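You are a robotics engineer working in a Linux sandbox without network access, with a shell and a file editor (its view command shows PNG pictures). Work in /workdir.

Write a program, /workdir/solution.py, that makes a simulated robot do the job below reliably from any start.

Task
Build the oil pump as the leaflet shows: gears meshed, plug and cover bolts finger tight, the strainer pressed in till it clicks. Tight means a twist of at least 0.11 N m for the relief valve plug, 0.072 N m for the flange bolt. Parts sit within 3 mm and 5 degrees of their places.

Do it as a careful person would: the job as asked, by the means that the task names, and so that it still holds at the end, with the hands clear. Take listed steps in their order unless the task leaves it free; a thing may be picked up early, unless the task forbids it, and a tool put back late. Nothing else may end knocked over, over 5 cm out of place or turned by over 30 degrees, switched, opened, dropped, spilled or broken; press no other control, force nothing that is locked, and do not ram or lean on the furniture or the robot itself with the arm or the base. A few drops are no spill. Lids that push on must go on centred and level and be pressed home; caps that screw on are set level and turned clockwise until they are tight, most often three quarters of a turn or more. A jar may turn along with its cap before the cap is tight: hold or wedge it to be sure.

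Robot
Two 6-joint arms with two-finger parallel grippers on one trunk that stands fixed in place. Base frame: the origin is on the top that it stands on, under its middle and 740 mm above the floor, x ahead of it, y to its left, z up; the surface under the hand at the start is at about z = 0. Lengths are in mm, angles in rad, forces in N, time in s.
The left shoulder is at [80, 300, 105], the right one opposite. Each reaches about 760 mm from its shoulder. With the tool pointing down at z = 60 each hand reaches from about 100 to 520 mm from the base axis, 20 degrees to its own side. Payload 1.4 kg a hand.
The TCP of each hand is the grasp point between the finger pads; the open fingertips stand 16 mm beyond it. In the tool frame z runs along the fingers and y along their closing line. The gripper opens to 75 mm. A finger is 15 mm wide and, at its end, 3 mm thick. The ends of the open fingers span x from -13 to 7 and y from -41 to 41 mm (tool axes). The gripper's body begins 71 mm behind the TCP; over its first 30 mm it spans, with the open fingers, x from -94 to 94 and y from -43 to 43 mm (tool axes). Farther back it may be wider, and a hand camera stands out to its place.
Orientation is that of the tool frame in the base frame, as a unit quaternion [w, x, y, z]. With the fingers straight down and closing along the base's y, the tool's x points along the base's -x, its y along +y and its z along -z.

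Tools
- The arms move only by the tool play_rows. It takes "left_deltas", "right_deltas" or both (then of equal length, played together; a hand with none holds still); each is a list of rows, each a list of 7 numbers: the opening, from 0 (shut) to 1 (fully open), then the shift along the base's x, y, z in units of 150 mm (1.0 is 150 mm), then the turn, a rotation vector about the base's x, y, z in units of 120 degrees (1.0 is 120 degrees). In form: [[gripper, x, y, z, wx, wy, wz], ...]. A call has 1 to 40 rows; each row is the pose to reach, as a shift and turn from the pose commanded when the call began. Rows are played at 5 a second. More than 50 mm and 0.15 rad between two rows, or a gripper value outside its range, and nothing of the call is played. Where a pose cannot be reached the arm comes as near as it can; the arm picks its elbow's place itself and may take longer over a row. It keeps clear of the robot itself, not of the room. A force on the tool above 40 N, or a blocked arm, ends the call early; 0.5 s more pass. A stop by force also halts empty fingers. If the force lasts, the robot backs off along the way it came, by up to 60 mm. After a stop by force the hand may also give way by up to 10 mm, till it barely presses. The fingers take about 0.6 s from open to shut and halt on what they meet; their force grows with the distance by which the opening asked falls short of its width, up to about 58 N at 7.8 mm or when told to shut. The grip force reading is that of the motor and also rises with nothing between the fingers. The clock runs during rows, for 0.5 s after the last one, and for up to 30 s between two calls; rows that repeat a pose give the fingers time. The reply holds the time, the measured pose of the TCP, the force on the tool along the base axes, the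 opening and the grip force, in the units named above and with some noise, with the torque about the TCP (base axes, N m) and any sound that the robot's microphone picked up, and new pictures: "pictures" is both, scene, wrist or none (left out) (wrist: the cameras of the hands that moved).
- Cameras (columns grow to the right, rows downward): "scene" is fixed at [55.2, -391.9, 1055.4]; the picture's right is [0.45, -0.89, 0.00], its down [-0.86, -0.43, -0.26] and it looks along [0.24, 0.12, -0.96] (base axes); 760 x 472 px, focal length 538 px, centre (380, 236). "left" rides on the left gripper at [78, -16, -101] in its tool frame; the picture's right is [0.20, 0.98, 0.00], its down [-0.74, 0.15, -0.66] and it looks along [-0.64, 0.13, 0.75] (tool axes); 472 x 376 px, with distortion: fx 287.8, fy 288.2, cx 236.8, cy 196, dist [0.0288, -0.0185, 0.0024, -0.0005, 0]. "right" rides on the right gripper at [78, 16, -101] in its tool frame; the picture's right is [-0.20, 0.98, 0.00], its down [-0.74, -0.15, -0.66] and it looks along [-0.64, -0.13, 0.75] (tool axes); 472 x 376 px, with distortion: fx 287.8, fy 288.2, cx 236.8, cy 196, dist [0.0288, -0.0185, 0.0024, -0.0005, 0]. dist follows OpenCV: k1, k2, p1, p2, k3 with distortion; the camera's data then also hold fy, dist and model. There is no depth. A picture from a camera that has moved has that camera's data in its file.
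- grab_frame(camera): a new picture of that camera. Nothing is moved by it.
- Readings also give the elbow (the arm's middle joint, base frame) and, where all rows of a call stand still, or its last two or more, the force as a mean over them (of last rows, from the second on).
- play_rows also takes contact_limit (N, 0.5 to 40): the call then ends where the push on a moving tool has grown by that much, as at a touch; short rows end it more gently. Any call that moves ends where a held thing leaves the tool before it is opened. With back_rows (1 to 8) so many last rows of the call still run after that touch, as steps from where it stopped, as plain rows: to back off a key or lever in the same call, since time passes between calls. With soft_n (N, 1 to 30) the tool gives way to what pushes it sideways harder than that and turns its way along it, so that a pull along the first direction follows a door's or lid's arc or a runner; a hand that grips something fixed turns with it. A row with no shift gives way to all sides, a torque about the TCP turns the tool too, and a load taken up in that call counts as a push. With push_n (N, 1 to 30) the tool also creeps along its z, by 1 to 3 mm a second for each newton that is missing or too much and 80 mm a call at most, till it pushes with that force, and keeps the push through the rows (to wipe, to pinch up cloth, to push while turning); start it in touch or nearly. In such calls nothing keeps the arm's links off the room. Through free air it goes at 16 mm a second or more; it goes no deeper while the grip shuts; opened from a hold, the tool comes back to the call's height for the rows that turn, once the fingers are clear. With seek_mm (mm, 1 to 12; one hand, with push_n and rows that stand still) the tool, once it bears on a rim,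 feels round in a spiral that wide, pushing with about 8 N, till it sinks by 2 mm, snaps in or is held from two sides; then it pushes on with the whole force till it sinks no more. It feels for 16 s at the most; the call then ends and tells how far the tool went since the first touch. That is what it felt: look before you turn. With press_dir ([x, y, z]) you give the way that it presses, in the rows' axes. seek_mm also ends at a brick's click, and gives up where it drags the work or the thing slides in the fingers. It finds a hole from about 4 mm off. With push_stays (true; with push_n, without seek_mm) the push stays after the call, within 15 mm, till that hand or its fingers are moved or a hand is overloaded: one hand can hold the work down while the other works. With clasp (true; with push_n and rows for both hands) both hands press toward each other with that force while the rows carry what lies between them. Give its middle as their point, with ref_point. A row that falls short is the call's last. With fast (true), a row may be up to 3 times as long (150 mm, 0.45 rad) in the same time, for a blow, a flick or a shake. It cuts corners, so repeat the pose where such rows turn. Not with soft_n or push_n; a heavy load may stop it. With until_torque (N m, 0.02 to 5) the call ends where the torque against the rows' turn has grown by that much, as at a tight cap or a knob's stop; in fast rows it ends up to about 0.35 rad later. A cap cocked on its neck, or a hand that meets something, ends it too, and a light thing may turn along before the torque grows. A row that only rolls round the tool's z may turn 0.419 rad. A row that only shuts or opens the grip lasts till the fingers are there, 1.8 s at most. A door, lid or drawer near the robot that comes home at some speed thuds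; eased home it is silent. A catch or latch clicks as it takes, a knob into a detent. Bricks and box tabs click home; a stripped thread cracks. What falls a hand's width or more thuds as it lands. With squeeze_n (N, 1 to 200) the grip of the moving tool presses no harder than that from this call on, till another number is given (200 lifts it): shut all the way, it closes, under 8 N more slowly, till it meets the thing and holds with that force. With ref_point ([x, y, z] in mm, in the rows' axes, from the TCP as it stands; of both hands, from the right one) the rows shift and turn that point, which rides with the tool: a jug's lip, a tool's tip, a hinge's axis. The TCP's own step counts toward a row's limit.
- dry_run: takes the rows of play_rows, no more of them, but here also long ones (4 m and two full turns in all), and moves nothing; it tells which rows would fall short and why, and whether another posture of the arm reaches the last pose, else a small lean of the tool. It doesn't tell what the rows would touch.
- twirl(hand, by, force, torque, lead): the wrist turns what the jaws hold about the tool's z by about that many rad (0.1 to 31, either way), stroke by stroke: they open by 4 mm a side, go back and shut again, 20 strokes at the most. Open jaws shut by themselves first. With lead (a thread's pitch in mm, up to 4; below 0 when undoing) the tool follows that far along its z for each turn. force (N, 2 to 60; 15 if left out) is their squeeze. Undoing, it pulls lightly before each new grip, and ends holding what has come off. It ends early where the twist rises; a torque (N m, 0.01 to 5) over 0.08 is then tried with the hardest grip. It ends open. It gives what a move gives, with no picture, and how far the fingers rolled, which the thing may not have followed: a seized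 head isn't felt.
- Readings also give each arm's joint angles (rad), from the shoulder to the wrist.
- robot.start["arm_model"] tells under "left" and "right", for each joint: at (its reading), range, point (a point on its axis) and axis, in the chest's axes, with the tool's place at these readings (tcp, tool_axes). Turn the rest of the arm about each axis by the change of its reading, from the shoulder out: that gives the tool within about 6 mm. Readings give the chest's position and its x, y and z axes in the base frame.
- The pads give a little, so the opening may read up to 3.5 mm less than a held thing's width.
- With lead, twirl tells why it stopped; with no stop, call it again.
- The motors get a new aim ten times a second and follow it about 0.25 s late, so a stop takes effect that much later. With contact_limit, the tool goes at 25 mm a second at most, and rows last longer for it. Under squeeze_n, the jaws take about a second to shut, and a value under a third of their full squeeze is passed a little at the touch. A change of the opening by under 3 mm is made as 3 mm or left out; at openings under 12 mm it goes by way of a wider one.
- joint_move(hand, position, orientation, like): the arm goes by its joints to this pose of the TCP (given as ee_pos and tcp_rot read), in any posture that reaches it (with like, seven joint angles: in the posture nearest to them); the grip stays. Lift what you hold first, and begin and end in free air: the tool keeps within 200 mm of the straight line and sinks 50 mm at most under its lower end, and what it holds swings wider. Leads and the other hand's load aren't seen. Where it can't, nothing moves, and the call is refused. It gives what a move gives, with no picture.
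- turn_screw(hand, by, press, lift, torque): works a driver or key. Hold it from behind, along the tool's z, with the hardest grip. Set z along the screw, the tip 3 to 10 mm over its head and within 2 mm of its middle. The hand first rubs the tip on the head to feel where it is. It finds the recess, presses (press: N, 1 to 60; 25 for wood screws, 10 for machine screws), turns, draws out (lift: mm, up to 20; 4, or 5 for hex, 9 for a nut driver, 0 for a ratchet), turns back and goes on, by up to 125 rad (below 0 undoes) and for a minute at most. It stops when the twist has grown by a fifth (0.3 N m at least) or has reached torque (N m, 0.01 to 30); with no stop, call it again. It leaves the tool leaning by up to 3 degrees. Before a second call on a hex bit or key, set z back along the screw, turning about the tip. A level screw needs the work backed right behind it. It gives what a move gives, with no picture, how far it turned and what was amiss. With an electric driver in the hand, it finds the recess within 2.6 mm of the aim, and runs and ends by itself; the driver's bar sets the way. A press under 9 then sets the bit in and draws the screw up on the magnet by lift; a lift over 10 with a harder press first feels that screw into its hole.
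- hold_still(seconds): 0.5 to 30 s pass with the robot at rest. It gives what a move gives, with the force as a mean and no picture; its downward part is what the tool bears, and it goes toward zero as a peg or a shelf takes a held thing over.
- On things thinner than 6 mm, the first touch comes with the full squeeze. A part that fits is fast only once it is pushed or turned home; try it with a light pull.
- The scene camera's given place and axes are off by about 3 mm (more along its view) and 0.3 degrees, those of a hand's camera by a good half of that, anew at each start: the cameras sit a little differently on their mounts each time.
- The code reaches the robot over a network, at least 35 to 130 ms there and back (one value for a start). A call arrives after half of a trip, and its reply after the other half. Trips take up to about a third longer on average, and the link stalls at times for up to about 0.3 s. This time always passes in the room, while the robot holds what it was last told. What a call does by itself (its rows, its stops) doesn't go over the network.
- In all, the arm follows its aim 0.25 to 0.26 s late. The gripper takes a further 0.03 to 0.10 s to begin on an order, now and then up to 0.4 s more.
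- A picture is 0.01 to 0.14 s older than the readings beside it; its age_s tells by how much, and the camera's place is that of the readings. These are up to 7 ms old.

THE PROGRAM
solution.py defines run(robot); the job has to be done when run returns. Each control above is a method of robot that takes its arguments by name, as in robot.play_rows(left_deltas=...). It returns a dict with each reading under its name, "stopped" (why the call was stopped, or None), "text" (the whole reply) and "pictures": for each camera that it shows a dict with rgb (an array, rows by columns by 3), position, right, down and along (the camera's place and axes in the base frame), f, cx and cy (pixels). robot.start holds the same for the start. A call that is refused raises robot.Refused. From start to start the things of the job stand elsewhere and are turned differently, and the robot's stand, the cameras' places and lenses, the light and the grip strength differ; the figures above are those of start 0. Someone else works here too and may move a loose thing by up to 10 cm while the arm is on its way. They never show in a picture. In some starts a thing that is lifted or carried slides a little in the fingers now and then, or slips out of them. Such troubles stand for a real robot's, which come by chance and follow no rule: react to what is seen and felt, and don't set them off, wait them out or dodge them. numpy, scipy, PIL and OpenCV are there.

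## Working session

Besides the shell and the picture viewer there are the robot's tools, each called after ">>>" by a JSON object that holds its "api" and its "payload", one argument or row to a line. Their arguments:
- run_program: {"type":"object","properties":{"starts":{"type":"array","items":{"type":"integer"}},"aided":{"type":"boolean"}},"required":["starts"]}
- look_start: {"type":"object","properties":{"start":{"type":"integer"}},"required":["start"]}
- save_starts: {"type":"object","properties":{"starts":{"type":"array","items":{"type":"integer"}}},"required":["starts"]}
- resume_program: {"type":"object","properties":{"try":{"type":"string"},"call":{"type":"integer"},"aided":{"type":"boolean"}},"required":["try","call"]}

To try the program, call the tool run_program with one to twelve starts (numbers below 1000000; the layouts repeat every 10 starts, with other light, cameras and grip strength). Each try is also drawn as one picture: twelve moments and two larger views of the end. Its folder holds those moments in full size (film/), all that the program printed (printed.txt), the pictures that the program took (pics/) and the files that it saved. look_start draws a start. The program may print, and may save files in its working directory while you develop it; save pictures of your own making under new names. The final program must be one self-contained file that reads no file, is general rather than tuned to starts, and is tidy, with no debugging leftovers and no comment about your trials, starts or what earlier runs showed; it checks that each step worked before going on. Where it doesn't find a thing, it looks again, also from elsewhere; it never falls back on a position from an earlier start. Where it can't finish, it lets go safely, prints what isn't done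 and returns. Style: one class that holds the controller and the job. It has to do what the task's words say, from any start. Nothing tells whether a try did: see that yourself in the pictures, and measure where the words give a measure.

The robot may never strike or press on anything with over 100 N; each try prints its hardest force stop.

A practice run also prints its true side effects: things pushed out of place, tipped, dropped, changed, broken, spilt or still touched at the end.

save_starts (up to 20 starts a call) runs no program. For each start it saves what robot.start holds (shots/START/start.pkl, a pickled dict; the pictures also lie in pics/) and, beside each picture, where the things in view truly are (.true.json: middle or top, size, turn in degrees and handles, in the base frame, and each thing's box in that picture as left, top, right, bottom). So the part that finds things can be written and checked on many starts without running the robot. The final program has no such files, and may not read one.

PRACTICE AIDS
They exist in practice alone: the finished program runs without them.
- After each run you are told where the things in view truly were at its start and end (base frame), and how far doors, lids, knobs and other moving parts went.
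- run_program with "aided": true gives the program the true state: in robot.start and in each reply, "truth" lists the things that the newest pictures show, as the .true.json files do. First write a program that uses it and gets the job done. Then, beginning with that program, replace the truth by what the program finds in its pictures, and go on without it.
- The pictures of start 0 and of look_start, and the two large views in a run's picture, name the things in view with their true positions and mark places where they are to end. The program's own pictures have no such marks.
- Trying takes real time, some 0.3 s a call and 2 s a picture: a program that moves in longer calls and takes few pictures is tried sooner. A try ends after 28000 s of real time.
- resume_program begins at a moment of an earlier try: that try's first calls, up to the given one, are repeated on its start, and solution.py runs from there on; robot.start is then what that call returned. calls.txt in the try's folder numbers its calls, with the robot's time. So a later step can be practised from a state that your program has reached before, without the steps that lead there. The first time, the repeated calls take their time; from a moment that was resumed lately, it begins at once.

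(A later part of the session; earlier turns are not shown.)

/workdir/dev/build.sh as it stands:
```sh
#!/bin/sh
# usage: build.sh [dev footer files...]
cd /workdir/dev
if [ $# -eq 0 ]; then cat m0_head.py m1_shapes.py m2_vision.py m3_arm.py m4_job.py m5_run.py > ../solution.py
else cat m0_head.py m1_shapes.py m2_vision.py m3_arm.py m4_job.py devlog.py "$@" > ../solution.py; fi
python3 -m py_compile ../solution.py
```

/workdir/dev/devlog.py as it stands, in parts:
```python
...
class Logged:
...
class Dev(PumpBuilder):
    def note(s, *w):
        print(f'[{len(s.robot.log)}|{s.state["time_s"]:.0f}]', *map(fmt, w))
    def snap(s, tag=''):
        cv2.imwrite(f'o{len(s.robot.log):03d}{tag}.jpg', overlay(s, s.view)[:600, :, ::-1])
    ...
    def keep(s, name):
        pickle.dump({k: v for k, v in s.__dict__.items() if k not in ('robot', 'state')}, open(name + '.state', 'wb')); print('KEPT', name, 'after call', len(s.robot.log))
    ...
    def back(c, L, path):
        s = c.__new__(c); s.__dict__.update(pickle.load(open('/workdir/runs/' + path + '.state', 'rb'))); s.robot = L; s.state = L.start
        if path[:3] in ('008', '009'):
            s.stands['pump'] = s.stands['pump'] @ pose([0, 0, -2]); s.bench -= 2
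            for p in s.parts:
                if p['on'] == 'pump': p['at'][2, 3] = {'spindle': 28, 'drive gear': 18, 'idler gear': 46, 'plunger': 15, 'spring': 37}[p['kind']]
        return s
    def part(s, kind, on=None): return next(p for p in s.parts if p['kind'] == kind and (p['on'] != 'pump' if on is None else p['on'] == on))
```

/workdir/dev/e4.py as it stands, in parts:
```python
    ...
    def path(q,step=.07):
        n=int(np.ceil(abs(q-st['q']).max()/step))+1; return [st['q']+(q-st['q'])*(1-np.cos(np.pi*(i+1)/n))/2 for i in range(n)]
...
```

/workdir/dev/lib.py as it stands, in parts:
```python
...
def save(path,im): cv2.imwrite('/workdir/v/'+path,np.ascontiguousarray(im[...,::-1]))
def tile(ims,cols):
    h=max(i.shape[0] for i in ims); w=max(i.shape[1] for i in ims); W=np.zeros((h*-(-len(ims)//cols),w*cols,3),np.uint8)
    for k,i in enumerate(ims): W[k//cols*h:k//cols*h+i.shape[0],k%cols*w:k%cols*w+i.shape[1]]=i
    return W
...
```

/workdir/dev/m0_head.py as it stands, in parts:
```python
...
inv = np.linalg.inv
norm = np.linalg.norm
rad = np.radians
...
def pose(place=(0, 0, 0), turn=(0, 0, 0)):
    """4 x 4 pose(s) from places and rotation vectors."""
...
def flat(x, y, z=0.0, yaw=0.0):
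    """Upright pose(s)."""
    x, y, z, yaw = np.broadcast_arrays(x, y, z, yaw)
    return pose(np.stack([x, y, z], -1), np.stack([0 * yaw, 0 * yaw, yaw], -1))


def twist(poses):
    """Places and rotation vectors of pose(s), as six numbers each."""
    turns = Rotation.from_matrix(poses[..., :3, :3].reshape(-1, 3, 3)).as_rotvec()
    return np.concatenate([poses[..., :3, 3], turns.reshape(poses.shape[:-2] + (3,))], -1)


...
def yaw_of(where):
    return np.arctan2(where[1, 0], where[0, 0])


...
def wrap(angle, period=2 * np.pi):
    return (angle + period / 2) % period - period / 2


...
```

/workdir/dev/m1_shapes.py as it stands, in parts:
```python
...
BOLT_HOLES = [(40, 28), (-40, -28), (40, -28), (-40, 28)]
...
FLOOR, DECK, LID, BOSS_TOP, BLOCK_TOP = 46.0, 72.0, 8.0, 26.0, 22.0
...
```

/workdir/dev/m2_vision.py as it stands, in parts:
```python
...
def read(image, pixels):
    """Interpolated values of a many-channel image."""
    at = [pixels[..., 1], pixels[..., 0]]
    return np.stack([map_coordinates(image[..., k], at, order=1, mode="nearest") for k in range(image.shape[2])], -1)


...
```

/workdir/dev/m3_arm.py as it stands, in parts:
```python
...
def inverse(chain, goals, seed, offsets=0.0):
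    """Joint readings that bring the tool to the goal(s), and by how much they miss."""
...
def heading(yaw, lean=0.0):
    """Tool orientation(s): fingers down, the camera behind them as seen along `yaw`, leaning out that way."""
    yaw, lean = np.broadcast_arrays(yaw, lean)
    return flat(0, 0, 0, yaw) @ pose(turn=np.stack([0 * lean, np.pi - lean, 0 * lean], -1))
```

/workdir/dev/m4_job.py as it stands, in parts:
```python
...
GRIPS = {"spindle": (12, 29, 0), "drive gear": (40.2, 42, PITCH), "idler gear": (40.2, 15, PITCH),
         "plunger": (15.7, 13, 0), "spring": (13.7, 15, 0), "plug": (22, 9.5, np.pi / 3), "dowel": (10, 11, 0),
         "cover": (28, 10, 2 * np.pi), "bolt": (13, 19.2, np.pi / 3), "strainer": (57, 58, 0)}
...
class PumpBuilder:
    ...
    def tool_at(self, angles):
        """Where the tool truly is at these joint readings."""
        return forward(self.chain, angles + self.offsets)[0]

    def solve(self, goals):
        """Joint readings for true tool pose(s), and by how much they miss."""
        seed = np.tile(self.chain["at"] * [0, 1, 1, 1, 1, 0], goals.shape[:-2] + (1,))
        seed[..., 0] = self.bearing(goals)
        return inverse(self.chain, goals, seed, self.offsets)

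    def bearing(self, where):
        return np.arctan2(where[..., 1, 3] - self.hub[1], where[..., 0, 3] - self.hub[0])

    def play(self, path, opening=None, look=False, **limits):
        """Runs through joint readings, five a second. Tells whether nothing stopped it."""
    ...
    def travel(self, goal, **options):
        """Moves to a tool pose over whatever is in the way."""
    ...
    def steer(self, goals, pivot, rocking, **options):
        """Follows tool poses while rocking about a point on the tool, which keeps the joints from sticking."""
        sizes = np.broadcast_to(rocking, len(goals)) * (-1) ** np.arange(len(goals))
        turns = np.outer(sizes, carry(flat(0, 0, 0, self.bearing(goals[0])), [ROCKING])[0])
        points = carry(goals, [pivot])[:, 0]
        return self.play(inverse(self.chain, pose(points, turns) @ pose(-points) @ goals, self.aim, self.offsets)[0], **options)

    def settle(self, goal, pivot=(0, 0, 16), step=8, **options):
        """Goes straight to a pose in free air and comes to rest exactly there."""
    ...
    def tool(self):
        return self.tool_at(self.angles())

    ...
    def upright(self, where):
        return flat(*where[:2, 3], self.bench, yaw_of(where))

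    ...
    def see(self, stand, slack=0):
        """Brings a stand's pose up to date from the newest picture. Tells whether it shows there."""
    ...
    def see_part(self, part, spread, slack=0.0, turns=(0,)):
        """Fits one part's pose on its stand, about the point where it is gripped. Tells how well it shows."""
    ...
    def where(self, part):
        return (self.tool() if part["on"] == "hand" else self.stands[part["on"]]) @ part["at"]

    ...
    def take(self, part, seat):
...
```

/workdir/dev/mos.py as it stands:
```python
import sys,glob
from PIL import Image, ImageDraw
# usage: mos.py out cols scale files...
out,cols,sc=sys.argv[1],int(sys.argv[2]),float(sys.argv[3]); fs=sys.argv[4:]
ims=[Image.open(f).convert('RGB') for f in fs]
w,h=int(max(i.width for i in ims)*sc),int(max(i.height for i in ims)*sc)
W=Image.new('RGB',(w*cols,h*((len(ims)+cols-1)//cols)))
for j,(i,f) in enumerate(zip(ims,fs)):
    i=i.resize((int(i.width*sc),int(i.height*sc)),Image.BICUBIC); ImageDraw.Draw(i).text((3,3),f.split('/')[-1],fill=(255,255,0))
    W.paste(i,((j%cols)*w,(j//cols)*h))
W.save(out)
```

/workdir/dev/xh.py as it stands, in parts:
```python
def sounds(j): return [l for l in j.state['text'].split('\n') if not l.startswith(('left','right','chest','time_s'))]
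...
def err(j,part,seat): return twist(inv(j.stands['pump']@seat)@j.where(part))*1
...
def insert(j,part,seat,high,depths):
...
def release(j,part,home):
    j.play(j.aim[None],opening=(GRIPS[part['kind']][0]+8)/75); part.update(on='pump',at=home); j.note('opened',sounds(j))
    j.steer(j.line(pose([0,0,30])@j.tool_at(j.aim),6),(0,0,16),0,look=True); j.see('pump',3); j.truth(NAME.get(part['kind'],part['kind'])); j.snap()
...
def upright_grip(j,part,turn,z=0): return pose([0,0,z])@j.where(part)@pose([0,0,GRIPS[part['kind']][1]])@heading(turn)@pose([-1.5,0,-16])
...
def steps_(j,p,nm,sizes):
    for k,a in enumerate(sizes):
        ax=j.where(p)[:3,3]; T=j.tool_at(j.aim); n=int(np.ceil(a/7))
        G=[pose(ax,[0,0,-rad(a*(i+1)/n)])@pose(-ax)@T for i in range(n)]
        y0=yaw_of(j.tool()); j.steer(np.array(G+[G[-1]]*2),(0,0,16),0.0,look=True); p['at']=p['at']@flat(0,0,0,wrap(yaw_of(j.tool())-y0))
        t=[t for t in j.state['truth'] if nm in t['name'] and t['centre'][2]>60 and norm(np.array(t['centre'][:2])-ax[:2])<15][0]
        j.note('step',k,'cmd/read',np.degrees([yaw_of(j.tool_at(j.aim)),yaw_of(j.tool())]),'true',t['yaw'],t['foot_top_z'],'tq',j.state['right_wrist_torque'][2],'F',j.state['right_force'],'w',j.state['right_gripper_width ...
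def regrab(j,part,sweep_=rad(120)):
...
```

>>> {"api": "resume_program", "payload": {
  "try": "013_start0",
  "call": 214,
  "aided": true
}}

```text
start 0: the program ran to its end; ended at 727 s after 58 calls; force stops 0; side effects: none; picture: runs/014_start0/film.png
truly, at the start (base frame, mm): idler spindle middle [186.0, -94.0, 30.0], turned -53.0 degrees; drive gear middle [153.0, -50.0, 33.0], turned -53.0 degrees; idler gear middle [225.0, 8.0, 13.0], turned -65.0 degrees; relief plunger middle [216.0, -134.0, 25.0], turned -53.0 degrees; relief spring middle [170.0, -169.0, 25.0], turned -53.0 degrees; pump cover middle [601.0, -254.0, 13.0], turned -34.0 degrees; dowel middle [107.0, -85.0, 24.0], turned -53.0 degrees; dowel middle [137.0, -125.0, 24.0], turned -53.0 degrees; relief valve plug middle [411.0, -375.0, 27.0], turned -14.0 degrees; oil strainer middle [493.0, -398.0, 44.0], turned -14.0 degrees; flange bolt middle [387.0, -428.0, 25.0], turned -14.0 degrees; flange bolt middle [426.0, -438.0, 25.0], turned 3.0 degrees; flange bolt middle [465.0, -448.0, 25.0], turned 20.0 degrees; flange bolt middle [504.0, -457.0, 25.0], turned 37.0 degrees; bolt block middle [453.0, -411.0, 11.0], turned -14.0 degrees; pump leaflet middle [499.0, 80.0, 133.0], turned -47.0 degrees
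truly, at the end (base frame, mm): pump cover middle [365.0, -153.0, 85.0], turned -42.0 degrees; dowel middle [373.0, -118.0, 70.0], turned -56.0 degrees; dowel middle [399.0, -143.0, 70.0], turned -78.0 degrees; relief valve plug middle [422.0, -210.0, 74.0], turned 32.0 degrees; oil strainer middle [493.0, -398.0, 44.0], turned -14.0 degrees; flange bolt middle [387.0, -428.0, 25.0], turned -14.0 degrees; flange bolt middle [426.0, -438.0, 25.0], turned 3.0 degrees; flange bolt middle [465.0, -448.0, 25.0], turned 20.0 degrees; flange bolt middle [504.0, -457.0, 25.0], turned 37.0 degrees; wide parts block middle [161.0, -106.0, 11.0], turned -54.0 degrees; pump leaflet middle [499.0, 80.0, 133.0], turned -47.0 degrees; bolt block middle [454.0, -411.0, 11.0], turned -14.0 degrees
73.0, -117.0, 70.0] yaw -58.0 tilt 0 [60.0, 80.0]
      truth dowel [398.0, -143.0, 70.0] yaw -90.0 tilt 2 [60.0, 80.0]
      truth dowel [373.0, -117.0, 70.0] yaw -58.0 tilt 0 [60.0, 80.0]
      truth dowel [399.0, -143.0, 70.0] yaw -90.0 tilt 0 [60.0, 80.0]
KEPT l after call 42
[42|685] grip cover [45. 20.] 6.60
[43|689] see cover 0.94 [ 0.04  0.1  -0.53 -0.27 -0.09  0.05]
[43|689] grip cover [45. 20.] 6.61
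[44|693] see cover 0.78 [ 0.44  1.35  3.04 -0.   -0.45 -0.02]
[46|697] see cover 0.82 [-1.54 -0.5  -2.11 -0.05  0.34  0.01]
[46|697] shut 26.80 57.70 [-4.7   0.1  -1.8   0.1  -0.65 -0.07]
[46|697] part cover 0.82 [ 0.    0.01 -0.01 -0.01  0.01 -0.  ]
[48|700] part cover 0.85 [-0.01  0.05  0.06  0.53 -0.33  0.6 ]
      truth pump cover [599.0, -254.0, 40.0] yaw -33.0 tilt 2 [25.0, 55.0]
[48|700] spin 0.00 1.57
[49|704] see pump 0.90 [3.67 2.7  1.2  0.35 0.12 0.53]
[49|704] part cover 0.81 [ 0.03  0.01 -0.05  0.02  0.02  0.05]
[50|707] see pump 0.90 [-0.93 -1.95 -0.47 -0.25  0.28 -0.63]
[50|707] part cover 0.81 [-0.01 -0.02 -0.01 -0.    0.    0.02]
[50|707] hover [-0.81  0.15  2.67 -0.13  0.15  0.59]
[51|710] see pump 0.94 [ 0.33  0.74  0.51  0.03 -0.17  0.13]
[51|710] part cover 0.81 [ 0.01  0.05 -0.    0.01 -0.02  0.03]
[51|710] hover [-1.52 -2.93  1.88 -0.59  0.25  0.46]
[52|712] see pump 0.95 [ 0.23 -0.46 -0.15 -0.09  0.07 -0.14]
[52|712] part cover 0.81 [-0.02 -0.03 -0.   -0.03  0.02 -0.  ]
[52|712] hover [-0.02  0.3   3.44  0.05  0.02 -0.06]
[53|716] see pump 0.93 [-0.24 -0.21 -0.33 -0.02  0.08 -0.02]
[53|716] depth 3 [ 0.33  1.25 -2.53  0.05  0.07 -0.16] [1.3, 0.7, 0.4] []
      truth pump cover [365.0, -151.0, 91.0] yaw -45.0 tilt 0 [78.0, 104.0]
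[54|718] see pump 0.93 [-0.27  0.33  0.51  0.2  -0.12  0.23]
[54|718] depth 8 [ 0.76 -0.32 -8.46 -0.22 -0.03 -0.64] [4.2, 2.4, -0.7] []
      truth pump cover [364.0, -153.0, 85.0] yaw -44.0 tilt 0 [72.0, 98.0]
[55|721] see pump 0.76 [-0.4   0.35 -1.24 -0.06  0.1   0.05]
[55|721] depth 14 [ 2.23  1.19 -8.61  0.78 -0.68 -0.76] [-6.7, -2.8, 6.1] []
      truth pump cover [365.0, -152.0, 85.0] yaw -43.0 tilt 0 [72.0, 98.0]
[56|724] see pump 0.81 [-1.45  0.41 -1.47 -0.01  0.35  0.23]
[56|724] depth 20 [ 4.01  1.44 -9.26  1.29 -1.29 -1.94] [-5.7, -1.3, 19.2] []
      truth pump cover [365.0, -153.0, 85.0] yaw -42.0 tilt 0 [72.0, 98.0]
[57|725] opened []
[58|727] see pump 0.44 [-0.33 -2.4   1.94 -0.14  1.54  0.73]
      truth pump cover [365.0, -153.0, 85.0] yaw -42.0 tilt 0 [72.0, 98.0]
KEPT m after call 58
```

```bash
cd /workdir; grep -v "see \|dowel \[1[03]7" runs/014_start0/printed.txt | cut -c1-140 | head -70; ls runs/014_start0/*.jpg | xargs -n1 basename | tr '\n' ' '
```

```text
[1|572] grip dowel [135.   0.] 1.05
[2|580] grip dowel [135.   0.] 1.04
[5|587] shut 8.40 58.20 [-0.63  0.12  0.15 -0.02  0.03  0.06]
[5|587] part dowel 1.00 [-0.47 -0.27 -0.03  0.03  0.44  0.01]
[7|590] part dowel 0.77 [ 0.97  0.18 -0.   -0.03 -1.19 -0.11]
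[7|590] spin 120.00 1.85
[8|597] part dowel 0.77 [-0.25  0.15 -0.06  0.04 -1.24  0.01]
[9|600] part dowel 0.78 [-0.78  0.78 -0.01  0.16  1.34 -0.1 ]
[9|600] hover [-1.52  0.33  2.13  0.23  1.04 -0.5 ]
[10|603] part dowel 0.66 [ 0.78 -0.78  0.01 -0.05 -0.71  0.2 ]
[10|603] hover [ 1.86 -2.16  4.08 -0.45 -0.81 -0.14]
[11|606] part dowel 0.79 [ 0.01 -0.35 -0.03 -0.11 -0.63 -0.26]
[11|606] hover [-1.38  0.71  1.07  0.3  -0.46 -0.18]
[12|609] depth 4 [ 0.95 -0.5  -2.57  0.09 -0.33 -0.12] [2.7, 1.3, 1.8] []
      truth dowel [374.0, -117.0, 80.0] yaw -60.0 tilt 2 [70.0, 91.0]
[13|612] depth 9 [ 0.99 -0.49 -8.32 -0.39 -0.04  0.19] [-3.7, -3.7, -2.5] []
      truth dowel [374.0, -117.0, 75.0] yaw -60.0 tilt 2 [64.0, 85.0]
[14|613] opened []
      truth dowel [373.0, -118.0, 70.0] yaw -58.0 tilt 0 [60.0, 80.0]
[18|623] press 3 [-0.38 -0.76 -0.09 -0.1  -0.09 -0.09] [-5.8, -4.4, -1.5] []
      truth dowel [373.0, -117.0, 70.0] yaw -58.0 tilt 1 [60.0, 80.0]
[19|626] press 9 [-0.89 -1.11 -0.45  0.18 -0.8  -0.11] [4.4, 1.4, 16.2] []
      truth dowel [373.0, -118.0, 70.0] yaw -58.0 tilt 1 [60.0, 80.0]
[20|628] press 16 [-0.99 -1.15 -0.61  0.11 -1.1  -0.02] [2.9, 2.0, 25.4] []
      truth dowel [373.0, -118.0, 70.0] yaw -58.0 tilt 2 [60.0, 80.0]
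[21|630] press 22 [-1.19 -1.44 -0.78  0.54 -1.79 -0.11] [-1.4, -0.3, 33.3] []
      truth dowel [373.0, -118.0, 70.0] yaw -58.0 tilt 3 [60.0, 80.0]
      truth dowel [373.0, -117.0, 70.0] yaw -58.0 tilt 0 [60.0, 80.0]
[22|633] grip dowel [120.   7.] 2.17
[23|637] grip dowel [120.   7.] 2.18
[26|645] shut 8.50 58.60 [-0.06  0.25 -0.27 -0.06  0.11 -0.2 ]
[26|645] part dowel 1.00 [-0.21  0.28 -0.03 -0.01  0.38 -0.11]
[28|648] part dowel 0.75 [ 0.88 -0.21 -0.02 -0.07 -1.74 -0.07]
[28|648] spin 75.00 0.02
[29|652] part dowel 0.77 [-0.17  0.14 -0.06 -0.04 -0.66 -0.07]
[30|655] part dowel 0.88 [ 0.11 -0.15 -0.06 -0.07 -0.69 -0.  ]
[30|655] hover [ 2.92 -2.07  2.89 -0.19 -1.19 -0.65]
[31|658] part dowel 0.61 [-0.78 -0.17  0.02  0.05  1.38  0.09]
[31|658] hover [-1.98  0.74  3.16  0.05  1.47  0.13]
[32|661] part dowel 0.80 [-0.08  0.02  0.03  0.02  1.27  0.09]
[32|661] hover [-1.78  0.41  1.83  0.01  1.7   0.16]
[33|664] depth 3 [-0.43 -0.29 -4.3   0.16  0.15  0.07] [-4.7, -2.3, -3.1] []
      truth dowel [373.0, -117.0, 70.0] yaw -58.0 tilt 0 [60.0, 80.0]
      truth dowel [399.0, -143.0, 79.0] yaw -90.0 tilt 0 [69.0, 89.0]
[34|666] depth 6 [-0.49 -0.27 -5.49  0.05  0.38  0.13] [4.7, 2.6, 1.7] []
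      truth dowel [373.0, -117.0, 70.0] yaw -58.0 tilt 0 [60.0, 80.0]
      truth dowel [399.0, -143.0, 77.0] yaw -90.0 tilt 0 [67.0, 87.0]
[35|669] depth 9 [-0.52 -0.25 -9.23  0.1   0.38  0.17] [5.7, 2.6, 2.0] []
      truth dowel [373.0, -117.0, 70.0] yaw -58.0 tilt 0 [60.0, 80.0]
      truth dowel [399.0, -143.0, 73.0] yaw -90.0 tilt 0 [63.0, 83.0]
[36|670] opened []
      truth dowel [373.0, -117.0, 70.0] yaw -58.0 tilt 0 [60.0, 80.0]
      truth dowel [399.0, -143.0, 70.0] yaw -90.0 tilt 0 [60.0, 80.0]
[40|679] press 8 [-2.5  -1.7  -0.39 -0.08  0.54  0.06] [-5.2, -2.5, 5.9] []
      truth dowel [373.0, -117.0, 70.0] yaw -58.0 tilt 0 [60.0, 80.0]
      truth dowel [399.0, -143.0, 70.0] yaw -90.0 tilt 0 [60.0, 80.0]
[41|682] press 20 [-3.11 -2.05 -0.69  0.19 -0.16  0.06] [-0.3, -0.2, 25.7] []
      truth dowel [373.0, -117.0, 70.0] yaw -58.0 tilt 0 [60.0, 80.0]
      truth dowel [398.0, -143.0, 70.0] yaw -90.0 tilt 2 [60.0, 80.0]
      truth dowel [373.0, -117.0, 70.0] yaw -58.0 tilt 0 [60.0, 80.0]
      truth dowel [399.0, -143.0, 70.0] yaw -90.0 tilt 0 [60.0, 80.0]
KEPT l after call 42
[42|685] grip cover [45. 20.] 6.60
[43|689] grip cover [45. 20.] 6.61
[46|697] shut 26.80 57.70 [-4.7   0.1  -1.8   0.1  -0.65 -0.07]
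[46|697] part cover 0.82 [ 0.    0.01 -0.01 -0.01  0.01 -0.  ]
[48|700] part cover 0.85 [-0.01  0.05  0.06  0.53 -0.33  0.6 ]
      truth pump cover [599.0, -254.0, 40.0] yaw -33.0 tilt 2 [25.0, 55.0]
[48|700] spin 0.00 1.57
[49|704] part cover 0.81 [ 0.03  0.01 -0.05  0.02  0.02  0.05]
o007.jpg o011.jpg o013.jpg o015.jpg o028.jpg o032.jpg o035.jpg o037.jpg o048.jpg o052.jpg o056.jpg o058.jpg 
```

```bash
cd /workdir
python3 - <<'EOF'
import sys; sys.path.insert(0,'dev')
from lib import *
ims=[]
for r,n in [('014',7),('014',11),('014',28),('014',32),('009',55),('009',59),('009',41),('009',45),('010',6),('010',9)]:
    im=cv2.imread(f'runs/{r}_start0/o{n:03d}.jpg')[230:430,400:540,::-1]
    ims.append(cv2.resize(im,None,fx=2.4,fy=2.4,interpolation=cv2.INTER_CUBIC))
save('a.png',tile(ims,5))
EOF
python3 dev/mos.py v/b.png 2 0.7 runs/014_start0/o048.jpg runs/014_start0/o052.jpg runs/014_start0/o056.jpg runs/014_start0/o058.jpg
```

```text
(no output)
```

View /workdir/v/a.png

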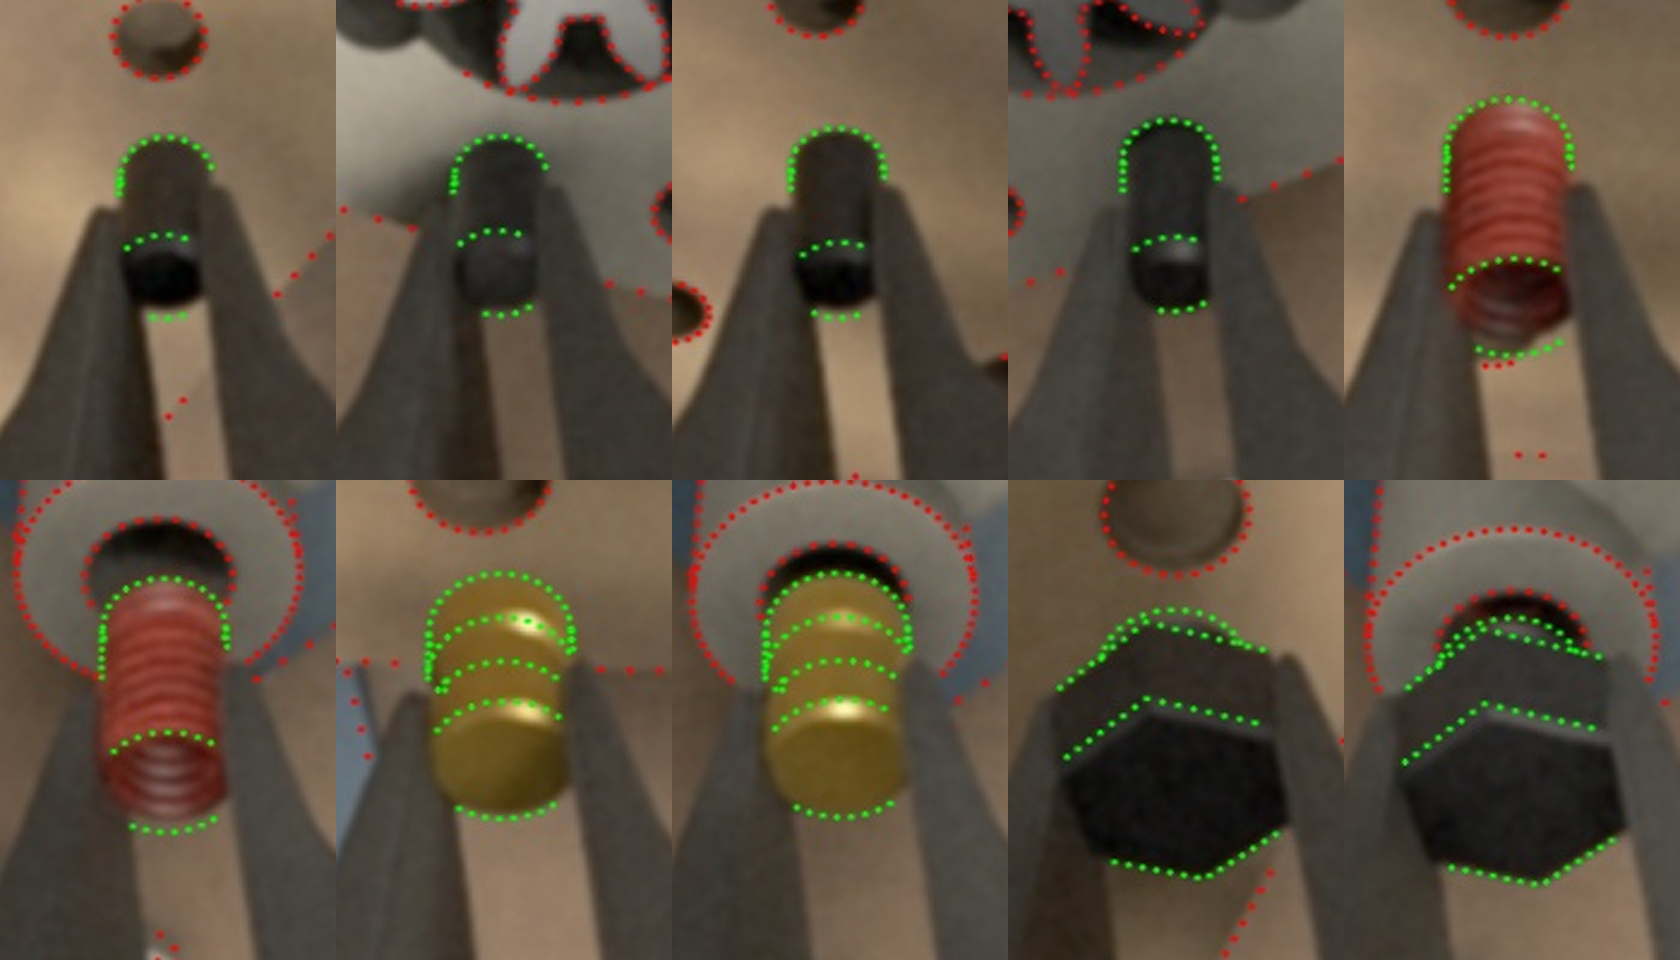

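View /workdir/v/b.png

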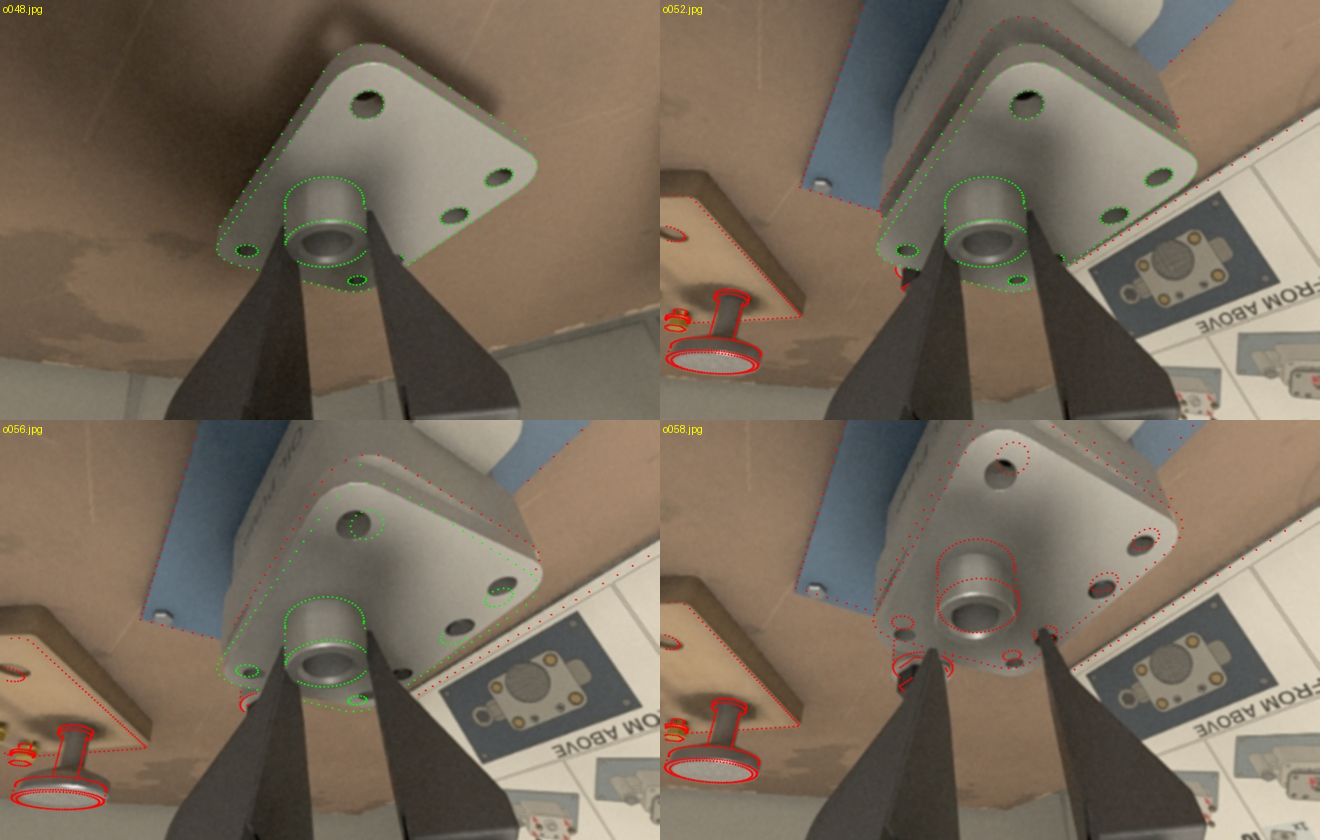

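```bash
cd /workdir/dev; cat >> xh.py <<'EOF'
def near(j,nm,W):
    return [(t['yaw'],t['tilt'],t['foot_top_z']) for t in j.state['truth'] if nm in t['name'] and norm(np.array(t['centre'][:2])-W[:2,3])<15]
def arc(j,part,a0,a1,step,lead=0):
    W=j.where(part); n=int(np.ceil(abs(a1-a0)/step*1.3))+1; u=np.linspace(0,1,n+1)[1:]; u=u-0.3*np.sin(2*np.pi*u)/2/np.pi
    return np.array([upright_grip(j,part,a0+(a1-a0)*s,lead*(a1-a0)*s/2/np.pi) for s in u])
def quick(j,part,nm,lead,n,step=0.3):
    kind=part['kind']; w,h,period=GRIPS[kind]; op=(w*1.16+8)/75
    for k in range(n):
        W=j.where(part); b=j.bearing(W)-yaw_of(W); start=b+rad(92)-(b+rad(92))%period; end=b-rad(90)
        now=b+wrap(yaw_of(inv(W)@j.tool_at(j.aim))-np.pi-b)
        G=arc(j,part,now,start,step); j.steer(np.r_[[j.tool_at(j.aim)],G],(0,0,16),0.0,opening=op,fast=True,look=k%3==0)
        if k%3==0: j.see('pump',3); j.see_part(part,[.3,.3,1.5,.003,.003,1],turns=np.linspace(-.2,.2,5)); j.snap()
        e=twist(inv(upright_grip(j,part,start))@j.tool()); y0=yaw_of(j.tool())
        G=arc(j,part,start,end,step,lead); j.steer(np.r_[[upright_grip(j,part,start)],G],(0,0,16),0.0,opening=0.0,fast=True,look=k%3==2)
        d=wrap(yaw_of(j.tool())-y0-(end-start))+end-start; part['at']=part['at']@flat(0,0,lead*d/2/np.pi,d)
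        j.note('stroke',np.degrees(d),'z',part['at'][2,3],'err',e,'w',j.state['right_gripper_width'],'tq',j.state['right_wrist_torque'][2],j.state['right_force'],sounds(j),near(j,nm,W) if k%3!=1 else '')
EOF
cat > x9.py <<'EOF'
def run(robot):
    L=Logged(robot); j=Dev.back(L,'014_start0/m')
    try:
        P=j.stands['pump']=j.upright(j.stands['pump'])
        j.travel(pose([*P[:2,3],150])@heading(j.bearing(P),0.1),look=True); j.see('pump',12); c=j.part('cover','pump'); j.see_part(c,[1,1,.5,.005,.005,.05],1.4,(-.03,0,.03)); j.see('pump'); j.snap()
        p=j.part('bolt'); seat=flat(*BOLT_HOLES[0],DECK+8); j.take(p,seat); j.snap()
        s=insert(j,p,seat,0,(4,8,11)); z=err(j,p,s)[2]; release(j,p,pose([0,0,z])@s); j.see_part(p,[.3,.3,1,.003,.003,1],turns=np.linspace(-.5,.5,13)); j.keep('n')
        W=j.where(p); j.travel(upright_grip(j,p,j.bearing(W)-yaw_of(W),20),opening=23/75); j.settle(upright_grip(j,p,j.bearing(W)-yaw_of(W)))
        quick(j,p,'bolt',1.25,12); j.keep('o')
    finally: L.save()
EOF
./build.sh xh.py x9.py
```

```text
(no output)
```

>>> {"api": "resume_program", "payload": {
  "try": "014_start0",
  "call": 272,
  "aided": true
}}

```text
start 0: the program crashed; ended at 795 s after 26 calls; force stops 0; side effects: pump bolt is still touched; picture: runs/015_start0/film.png
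truly, at the start (base frame, mm): idler spindle middle [186.0, -94.0, 30.0], turned -53.0 degrees; drive gear middle [153.0, -50.0, 33.0], turned -53.0 degrees; idler gear middle [225.0, 8.0, 13.0], turned -65.0 degrees; relief plunger middle [216.0, -134.0, 25.0], turned -53.0 degrees; relief spring middle [170.0, -169.0, 25.0], turned -53.0 degrees; pump cover middle [601.0, -254.0, 13.0], turned -34.0 degrees; dowel middle [107.0, -85.0, 24.0], turned -53.0 degrees; dowel middle [137.0, -125.0, 24.0], turned -53.0 degrees; relief valve plug middle [411.0, -375.0, 27.0], turned -14.0 degrees; oil strainer middle [493.0, -398.0, 44.0], turned -14.0 degrees; flange bolt middle [387.0, -428.0, 25.0], turned -14.0 degrees; flange bolt middle [426.0, -438.0, 25.0], turned 3.0 degrees; flange bolt middle [465.0, -448.0, 25.0], turned 20.0 degrees; flange bolt middle [504.0, -457.0, 25.0], turned 37.0 degrees; bolt block middle [453.0, -411.0, 11.0], turned -14.0 degrees; pump leaflet middle [499.0, 80.0, 133.0], turned -47.0 degrees
truly, at the end (base frame, mm): pump cover middle [365.0, -153.0, 85.0], turned -44.0 degrees; dowel middle [373.0, -118.0, 70.0], turned -56.0 degrees; dowel middle [399.0, -143.0, 70.0], turned -75.0 degrees; relief valve plug middle [422.0, -210.0, 74.0], turned 32.0 degrees; oil strainer middle [493.0, -398.0, 44.0], turned -14.0 degrees; flange bolt middle [412.0, -161.0, 83.0], turned -102.0 degrees; flange bolt middle [427.0, -438.0, 25.0], turned 3.0 degrees; flange bolt middle [465.0, -448.0, 25.0], turned 20.0 degrees; flange bolt middle [504.0, -458.0, 25.0], turned 37.0 degrees; pump leaflet middle [499.0, 80.0, 133.0], turned -47.0 degrees; bolt block middle [454.0, -411.0, 11.0], turned -14.0 degrees; wide parts block middle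 [161.0, -106.0, 11.0], turned -54.0 degrees
] part bolt 0.87 [ 0.23 -0.01  0.55 -0.04 -0.01  2.1 ]
KEPT n after call 15
[18|772] see pump 0.61 [-0.18  0.11  0.6   0.3  -0.26  1.68]
[18|772] part bolt 0.73 [ 0.05  0.05 -0.26 -0.02 -0.01 -0.08]
[19|776] stroke -139.99 z 70.45 err [ 2.95  1.89  2.97 -0.65  0.7   3.67] w 15.40 tq 0.01 [5.7, 1.8, 1.6] [] [(-95.0, 2, [73.0, 99.0])]
[21|782] stroke -122.57 z 70.02 err [ 0.87  2.08  2.64 -0.68  0.49  2.09] w 15.40 tq 0.05 [5.6, 1.6, -0.2] [] 
[23|789] stroke -120.00 z 69.61 err [ 2.66  1.03  1.57 -0.26  0.5   1.93] w 15.40 tq 0.06 [4.9, 2.3, 0.6] [] [(21.0, 0, [71.0, 96.0])]
[24|792] see pump 0.58 [-0.04 -0.54 -0.15  0.19 -0.24  0.09]
[24|792] part bolt 0.79 [-0.18  0.07  0.68 -0.01 -0.01 -2.39]
[25|795] stroke -122.14 z 69.86 err [ 0.82  1.39  1.79 -0.62  0.24 -0.21] w 15.40 tq 0.04 [6.4, 2.2, -0.2] [] [(-102.0, 0, [70.0, 96.0])]
Traceback (most recent call last):
  File "solution.py", line 1052, in run
    quick(j,p,'bolt',1.25,12); j.keep('o')
    ~~~~~^^^^^^^^^^^^^^^^^^^^
  File "solution.py", line 1038, in quick
    G=arc(j,part,now,start,step); j.steer(np.r_[[j.tool_at(j.aim)],G],(0,0,16),0.0,opening=op,fast=True,look=k%3==0)
                                  ~~~~~~~^^^^^^^^^^^^^^^^^^^^^^^^^^^^^^^^^^^^^^^^^^^^^^^^^^^^^^^^^^^^^^^^^^^^^^^^^^^
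  File "solution.py", line 704, in steer
    return self.play(inverse(self.chain, pose(points, turns) @ pose(-points) @ goals, self.aim, self.offsets)[0], **options)
           ~~~~~~~~~^^^^^^^^^^^^^^^^^^^^^^^^^^^^^^^^^^^^^^^^^^^^^^^^^^^^^^^^^^^^^^^^^^^^^^^^^^^^^^^^^^^^^^^^^^^^^^^^^^^^^^^^
  File "solution.py", line 631, in play
    self.state = self.robot.play_rows(right_deltas=[[self.opening] + row for row in steps.tolist()],
                 ~~~~~~~~~~~~~~~~~~~~^^^^^^^^^^^^^^^^^^^^^^^^^^^^^^^^^^^^^^^^^^^^^^^^^^^^^^^^^^^^^^^
  File "solution.py", line 918, in f
    r = getattr(s.r, name)(**k); s.log.append((name, k, r))
Refused: row 16 steps farther than a row can; nothing moved
```

```bash
cd /workdir; grep -v "bolt \[[45][026][456]" runs/015_start0/printed.txt | cut -c1-170 | head -40; ls runs/015_start0/*.jpg | xargs -n1 basename | tr '\n' ' '
```

```text
[1|729] see pump 0.57 [ 0.76 -2.45 -0.3   0.71  1.59  0.4 ]
[1|729] part cover 0.89 [ 0.41  0.12  0.16  0.12 -0.98  2.84]
[1|729] see pump 0.87 [ 0.17  0.05 -0.08  0.01 -0.12 -0.05]
[1|729] grip bolt [0. 7.] 2.04
[2|733] see bolt block 0.77 [ 3.65 -2.79 -1.73 -0.91 -0.29 -0.03]
[2|733] part bolt 0.81 [-0.04  0.02 -0.03  0.   -0.02 29.74]
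[2|733] grip bolt [300.   7.] 3.28
[3|737] see bolt block 0.75 [-2.93  1.56  0.52 -0.01  0.19 -0.02]
[5|742] see bolt block 0.71 [-0.02  1.64  0.06  0.04  0.17  0.29]
[5|742] shut 11.80 57.70 [-0.24 -0.61 -0.69  0.18 -0.14  0.28]
[5|742] part bolt 0.70 [ 0.04 -0.88  0.01  0.02 -0.25  0.15]
[7|745] part bolt 0.76 [ 0.4   0.13 -0.06  0.32 -1.57  0.47]
[7|745] spin 60.00 1.58
[8|749] see pump 0.78 [ 2.21  2.27 -2.01  0.3   0.65 -0.35]
[8|749] part bolt 0.86 [-0.   -0.26 -0.04 -0.16 -0.52 -0.09]
[9|752] see pump 0.77 [-0.75 -0.87  1.22 -0.02  0.21 -0.21]
[9|752] part bolt 0.82 [-0.03  0.15 -0.01 -0.02  0.09 -0.55]
[9|752] hover [ 1.11  0.43  1.93 -0.04 -0.19 -0.39]
[10|755] see pump 0.75 [ 0.09 -0.76  0.16 -0.01 -0.02  0.06]
[10|755] part bolt 0.86 [ 0.02 -0.01 -0.03 -0.14  0.08 -0.37]
[10|755] hover [ 0.34  0.26  2.92 -0.15  0.01 -0.6 ]
[11|758] see pump 0.53 [ 1.58  0.69 -0.84  0.35 -0.74 -0.69]
[11|758] depth 4 [-0.12  0.57 -4.15  0.02  0.76  0.45] [-0.7, 0.0, -0.6] []
      truth flange bolt [413.0, -161.0, 89.0] yaw 45.0 tilt 2 [75.0, 102.0]
      truth flange bolt [427.0, -438.0, 25.0] yaw 3.0 tilt 0 [12.0, 38.0]
      truth bolt block [454.0, -411.0, 11.0] yaw -14.0 tilt 0 [0.0, 22.0]
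[12|761] see pump 0.61 [ 0.23 -0.21  0.14 -0.44 -0.51  0.04]
[12|761] depth 8 [ 0.02  1.17 -8.79  0.81  0.41  0.09] [-9.1, -3.1, -6.9] []
      truth flange bolt [412.0, -161.0, 84.0] yaw 45.0 tilt 0 [72.0, 97.0]
      truth flange bolt [427.0, -438.0, 25.0] yaw 3.0 tilt 0 [12.0, 38.0]
      truth bolt block [454.0, -411.0, 11.0] yaw -14.0 tilt 0 [0.0, 22.0]
[13|763] see pump 0.64 [-1.28  0.08  0.08 -0.3  -0.02  0.2 ]
[13|763] depth 11 [ 1.2   0.32 -9.35  0.62 -0.37 -0.02] [-1.4, -0.8, 2.8] []
      truth flange bolt [413.0, -161.0, 84.0] yaw 45.0 tilt 1 [71.0, 98.0]
      truth flange bolt [427.0, -438.0, 25.0] yaw 3.0 tilt 0 [12.0, 38.0]
      truth bolt block [454.0, -411.0, 11.0] yaw -14.0 tilt 0 [0.0, 22.0]
[14|765] opened []
[15|766] see pump 0.66 [-0.23 -0.41 -0.58  0.04 -0.19 -0.11]
      truth flange bolt [413.0, -161.0, 84.0] yaw 45.0 tilt 0 [72.0, 97.0]
      truth flange bolt [427.0, -438.0, 25.0] yaw 3.0 tilt 0 [12.0, 38.0]
o001.jpg o007.jpg o010.jpg o013.jpg o015.jpg o018.jpg o024.jpg 
```

```bash
cd /workdir; r=runs/015_start0; python3 dev/mos.py v/b.png 2 0.85 $r/o001.jpg $r/o007.jpg $r/o010.jpg $r/o013.jpg $r/o018.jpg $r/o024.jpg
```

```text
(no output)
```

View /workdir/v/b.png

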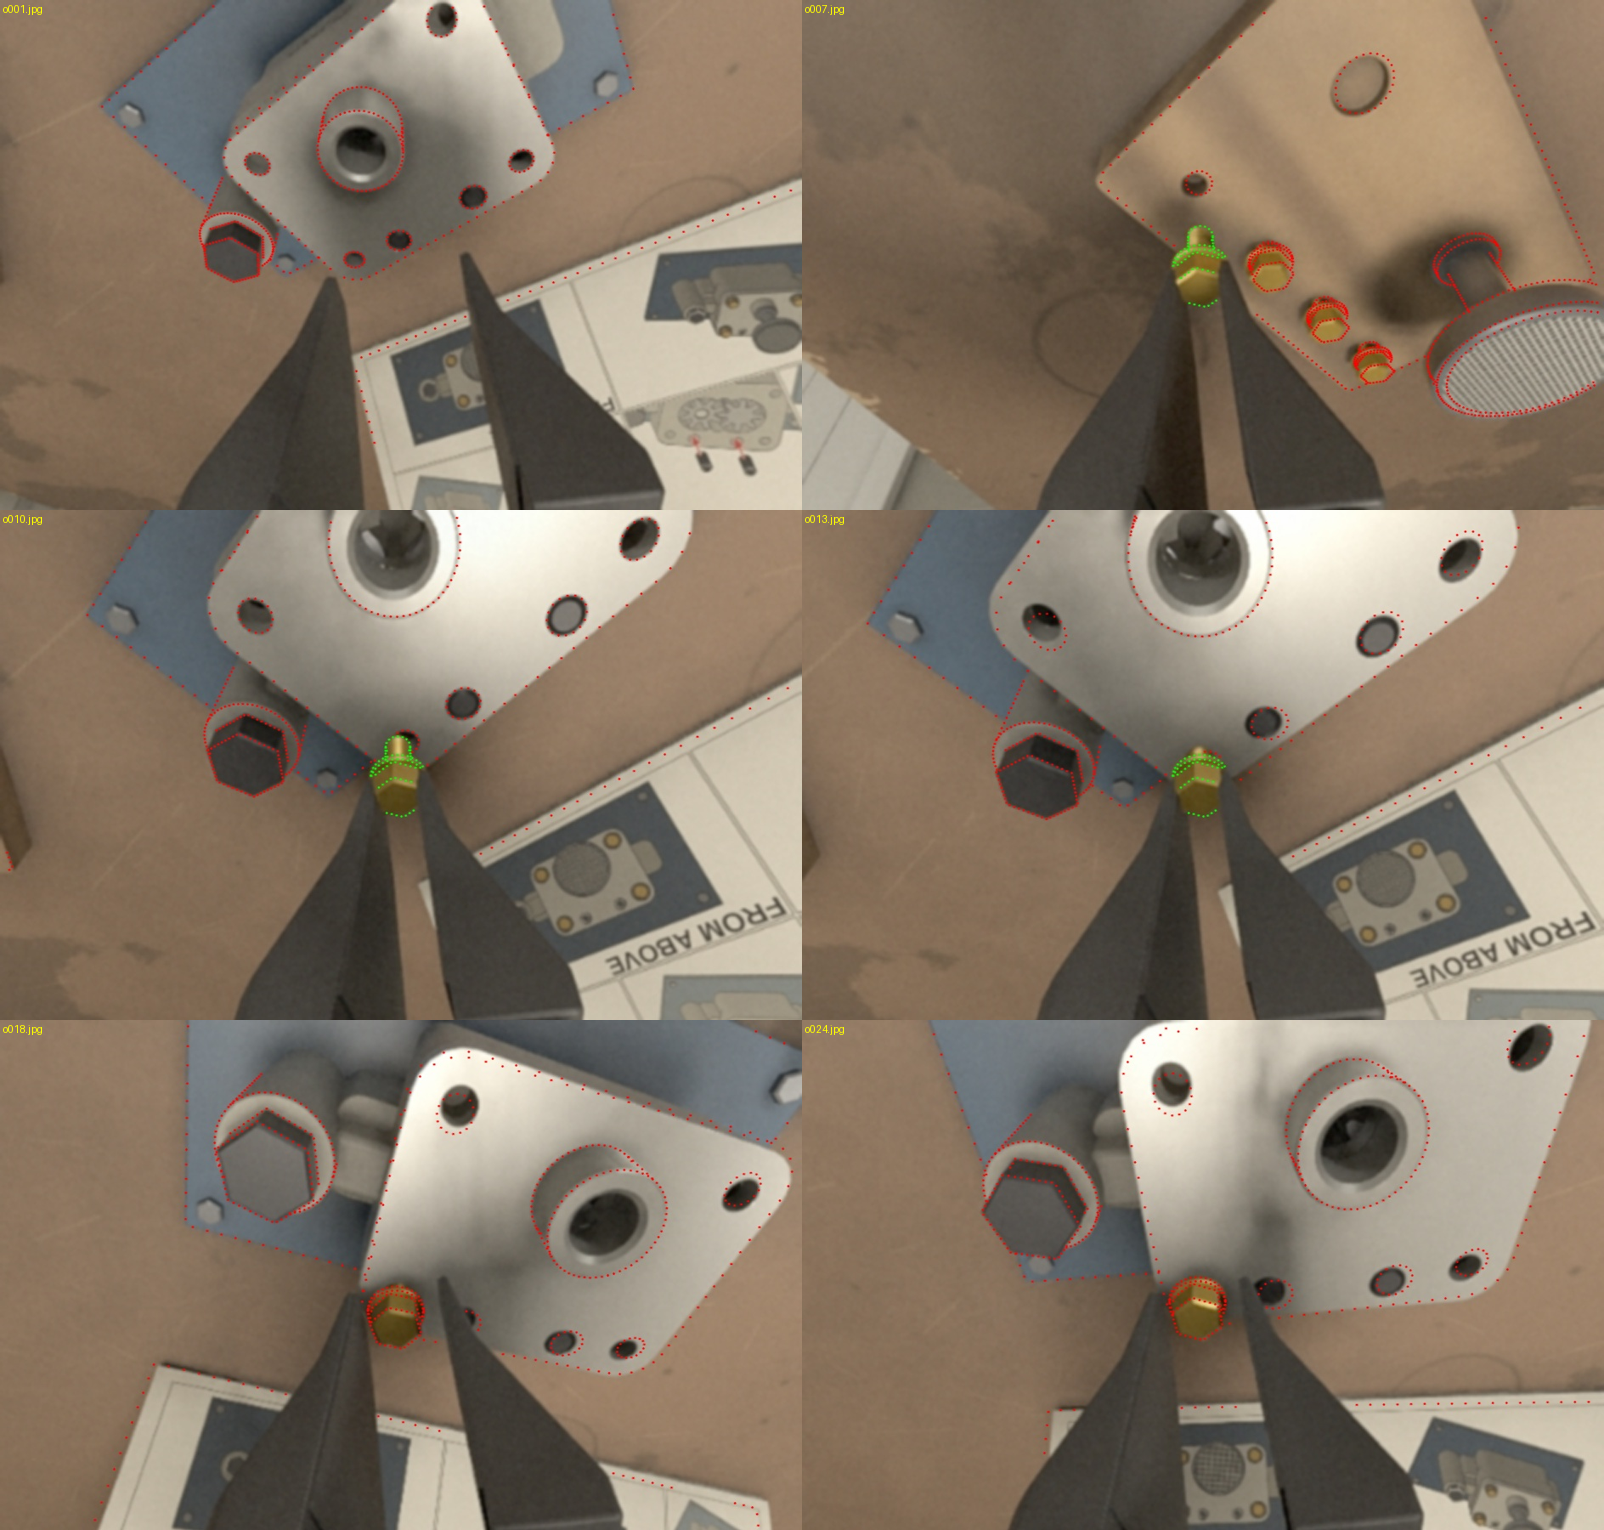

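```bash
cd /workdir
cd dev; python3 - <<'EOF'
s=open('m4_job.py').read()
s=s.replace("return self.play(inverse(self.chain, pose(points, turns) @ pose(-points) @ goals, self.aim, self.offsets)[0], **options)","return self.play(self.solve(pose(points, turns) @ pose(-points) @ goals)[0], **options)")
open('m4_job.py','w').write(s)
s=open('xh.py').read()
s=s.replace("start=b+rad(92)-(b+rad(92))%period","start=b+rad(99)-(b+rad(99))%period")
open('xh.py','w').write(s)
EOF
cat > x10.py <<'EOF'
def run(robot):
    L=Logged(robot); j=Dev.back(L,'015_start0/n')
    try:
        c=j.part('cover','pump'); c['at']=flat(0,0,DECK); p=j.part('bolt','pump')
        W=j.where(p); j.travel(upright_grip(j,p,j.bearing(W)-yaw_of(W),20),opening=23/75,look=True); j.see('pump',6); j.settle(upright_grip(j,p,j.bearing(W)-yaw_of(W)))
        quick(j,p,'bolt',1.25,11); j.keep('o')
        for _ in range(3): regrab(j,p); steps_(j,p,'bolt',[20]*6)
    finally: L.save()
EOF
./build.sh xh.py x10.py
```

```text
(no output)
```

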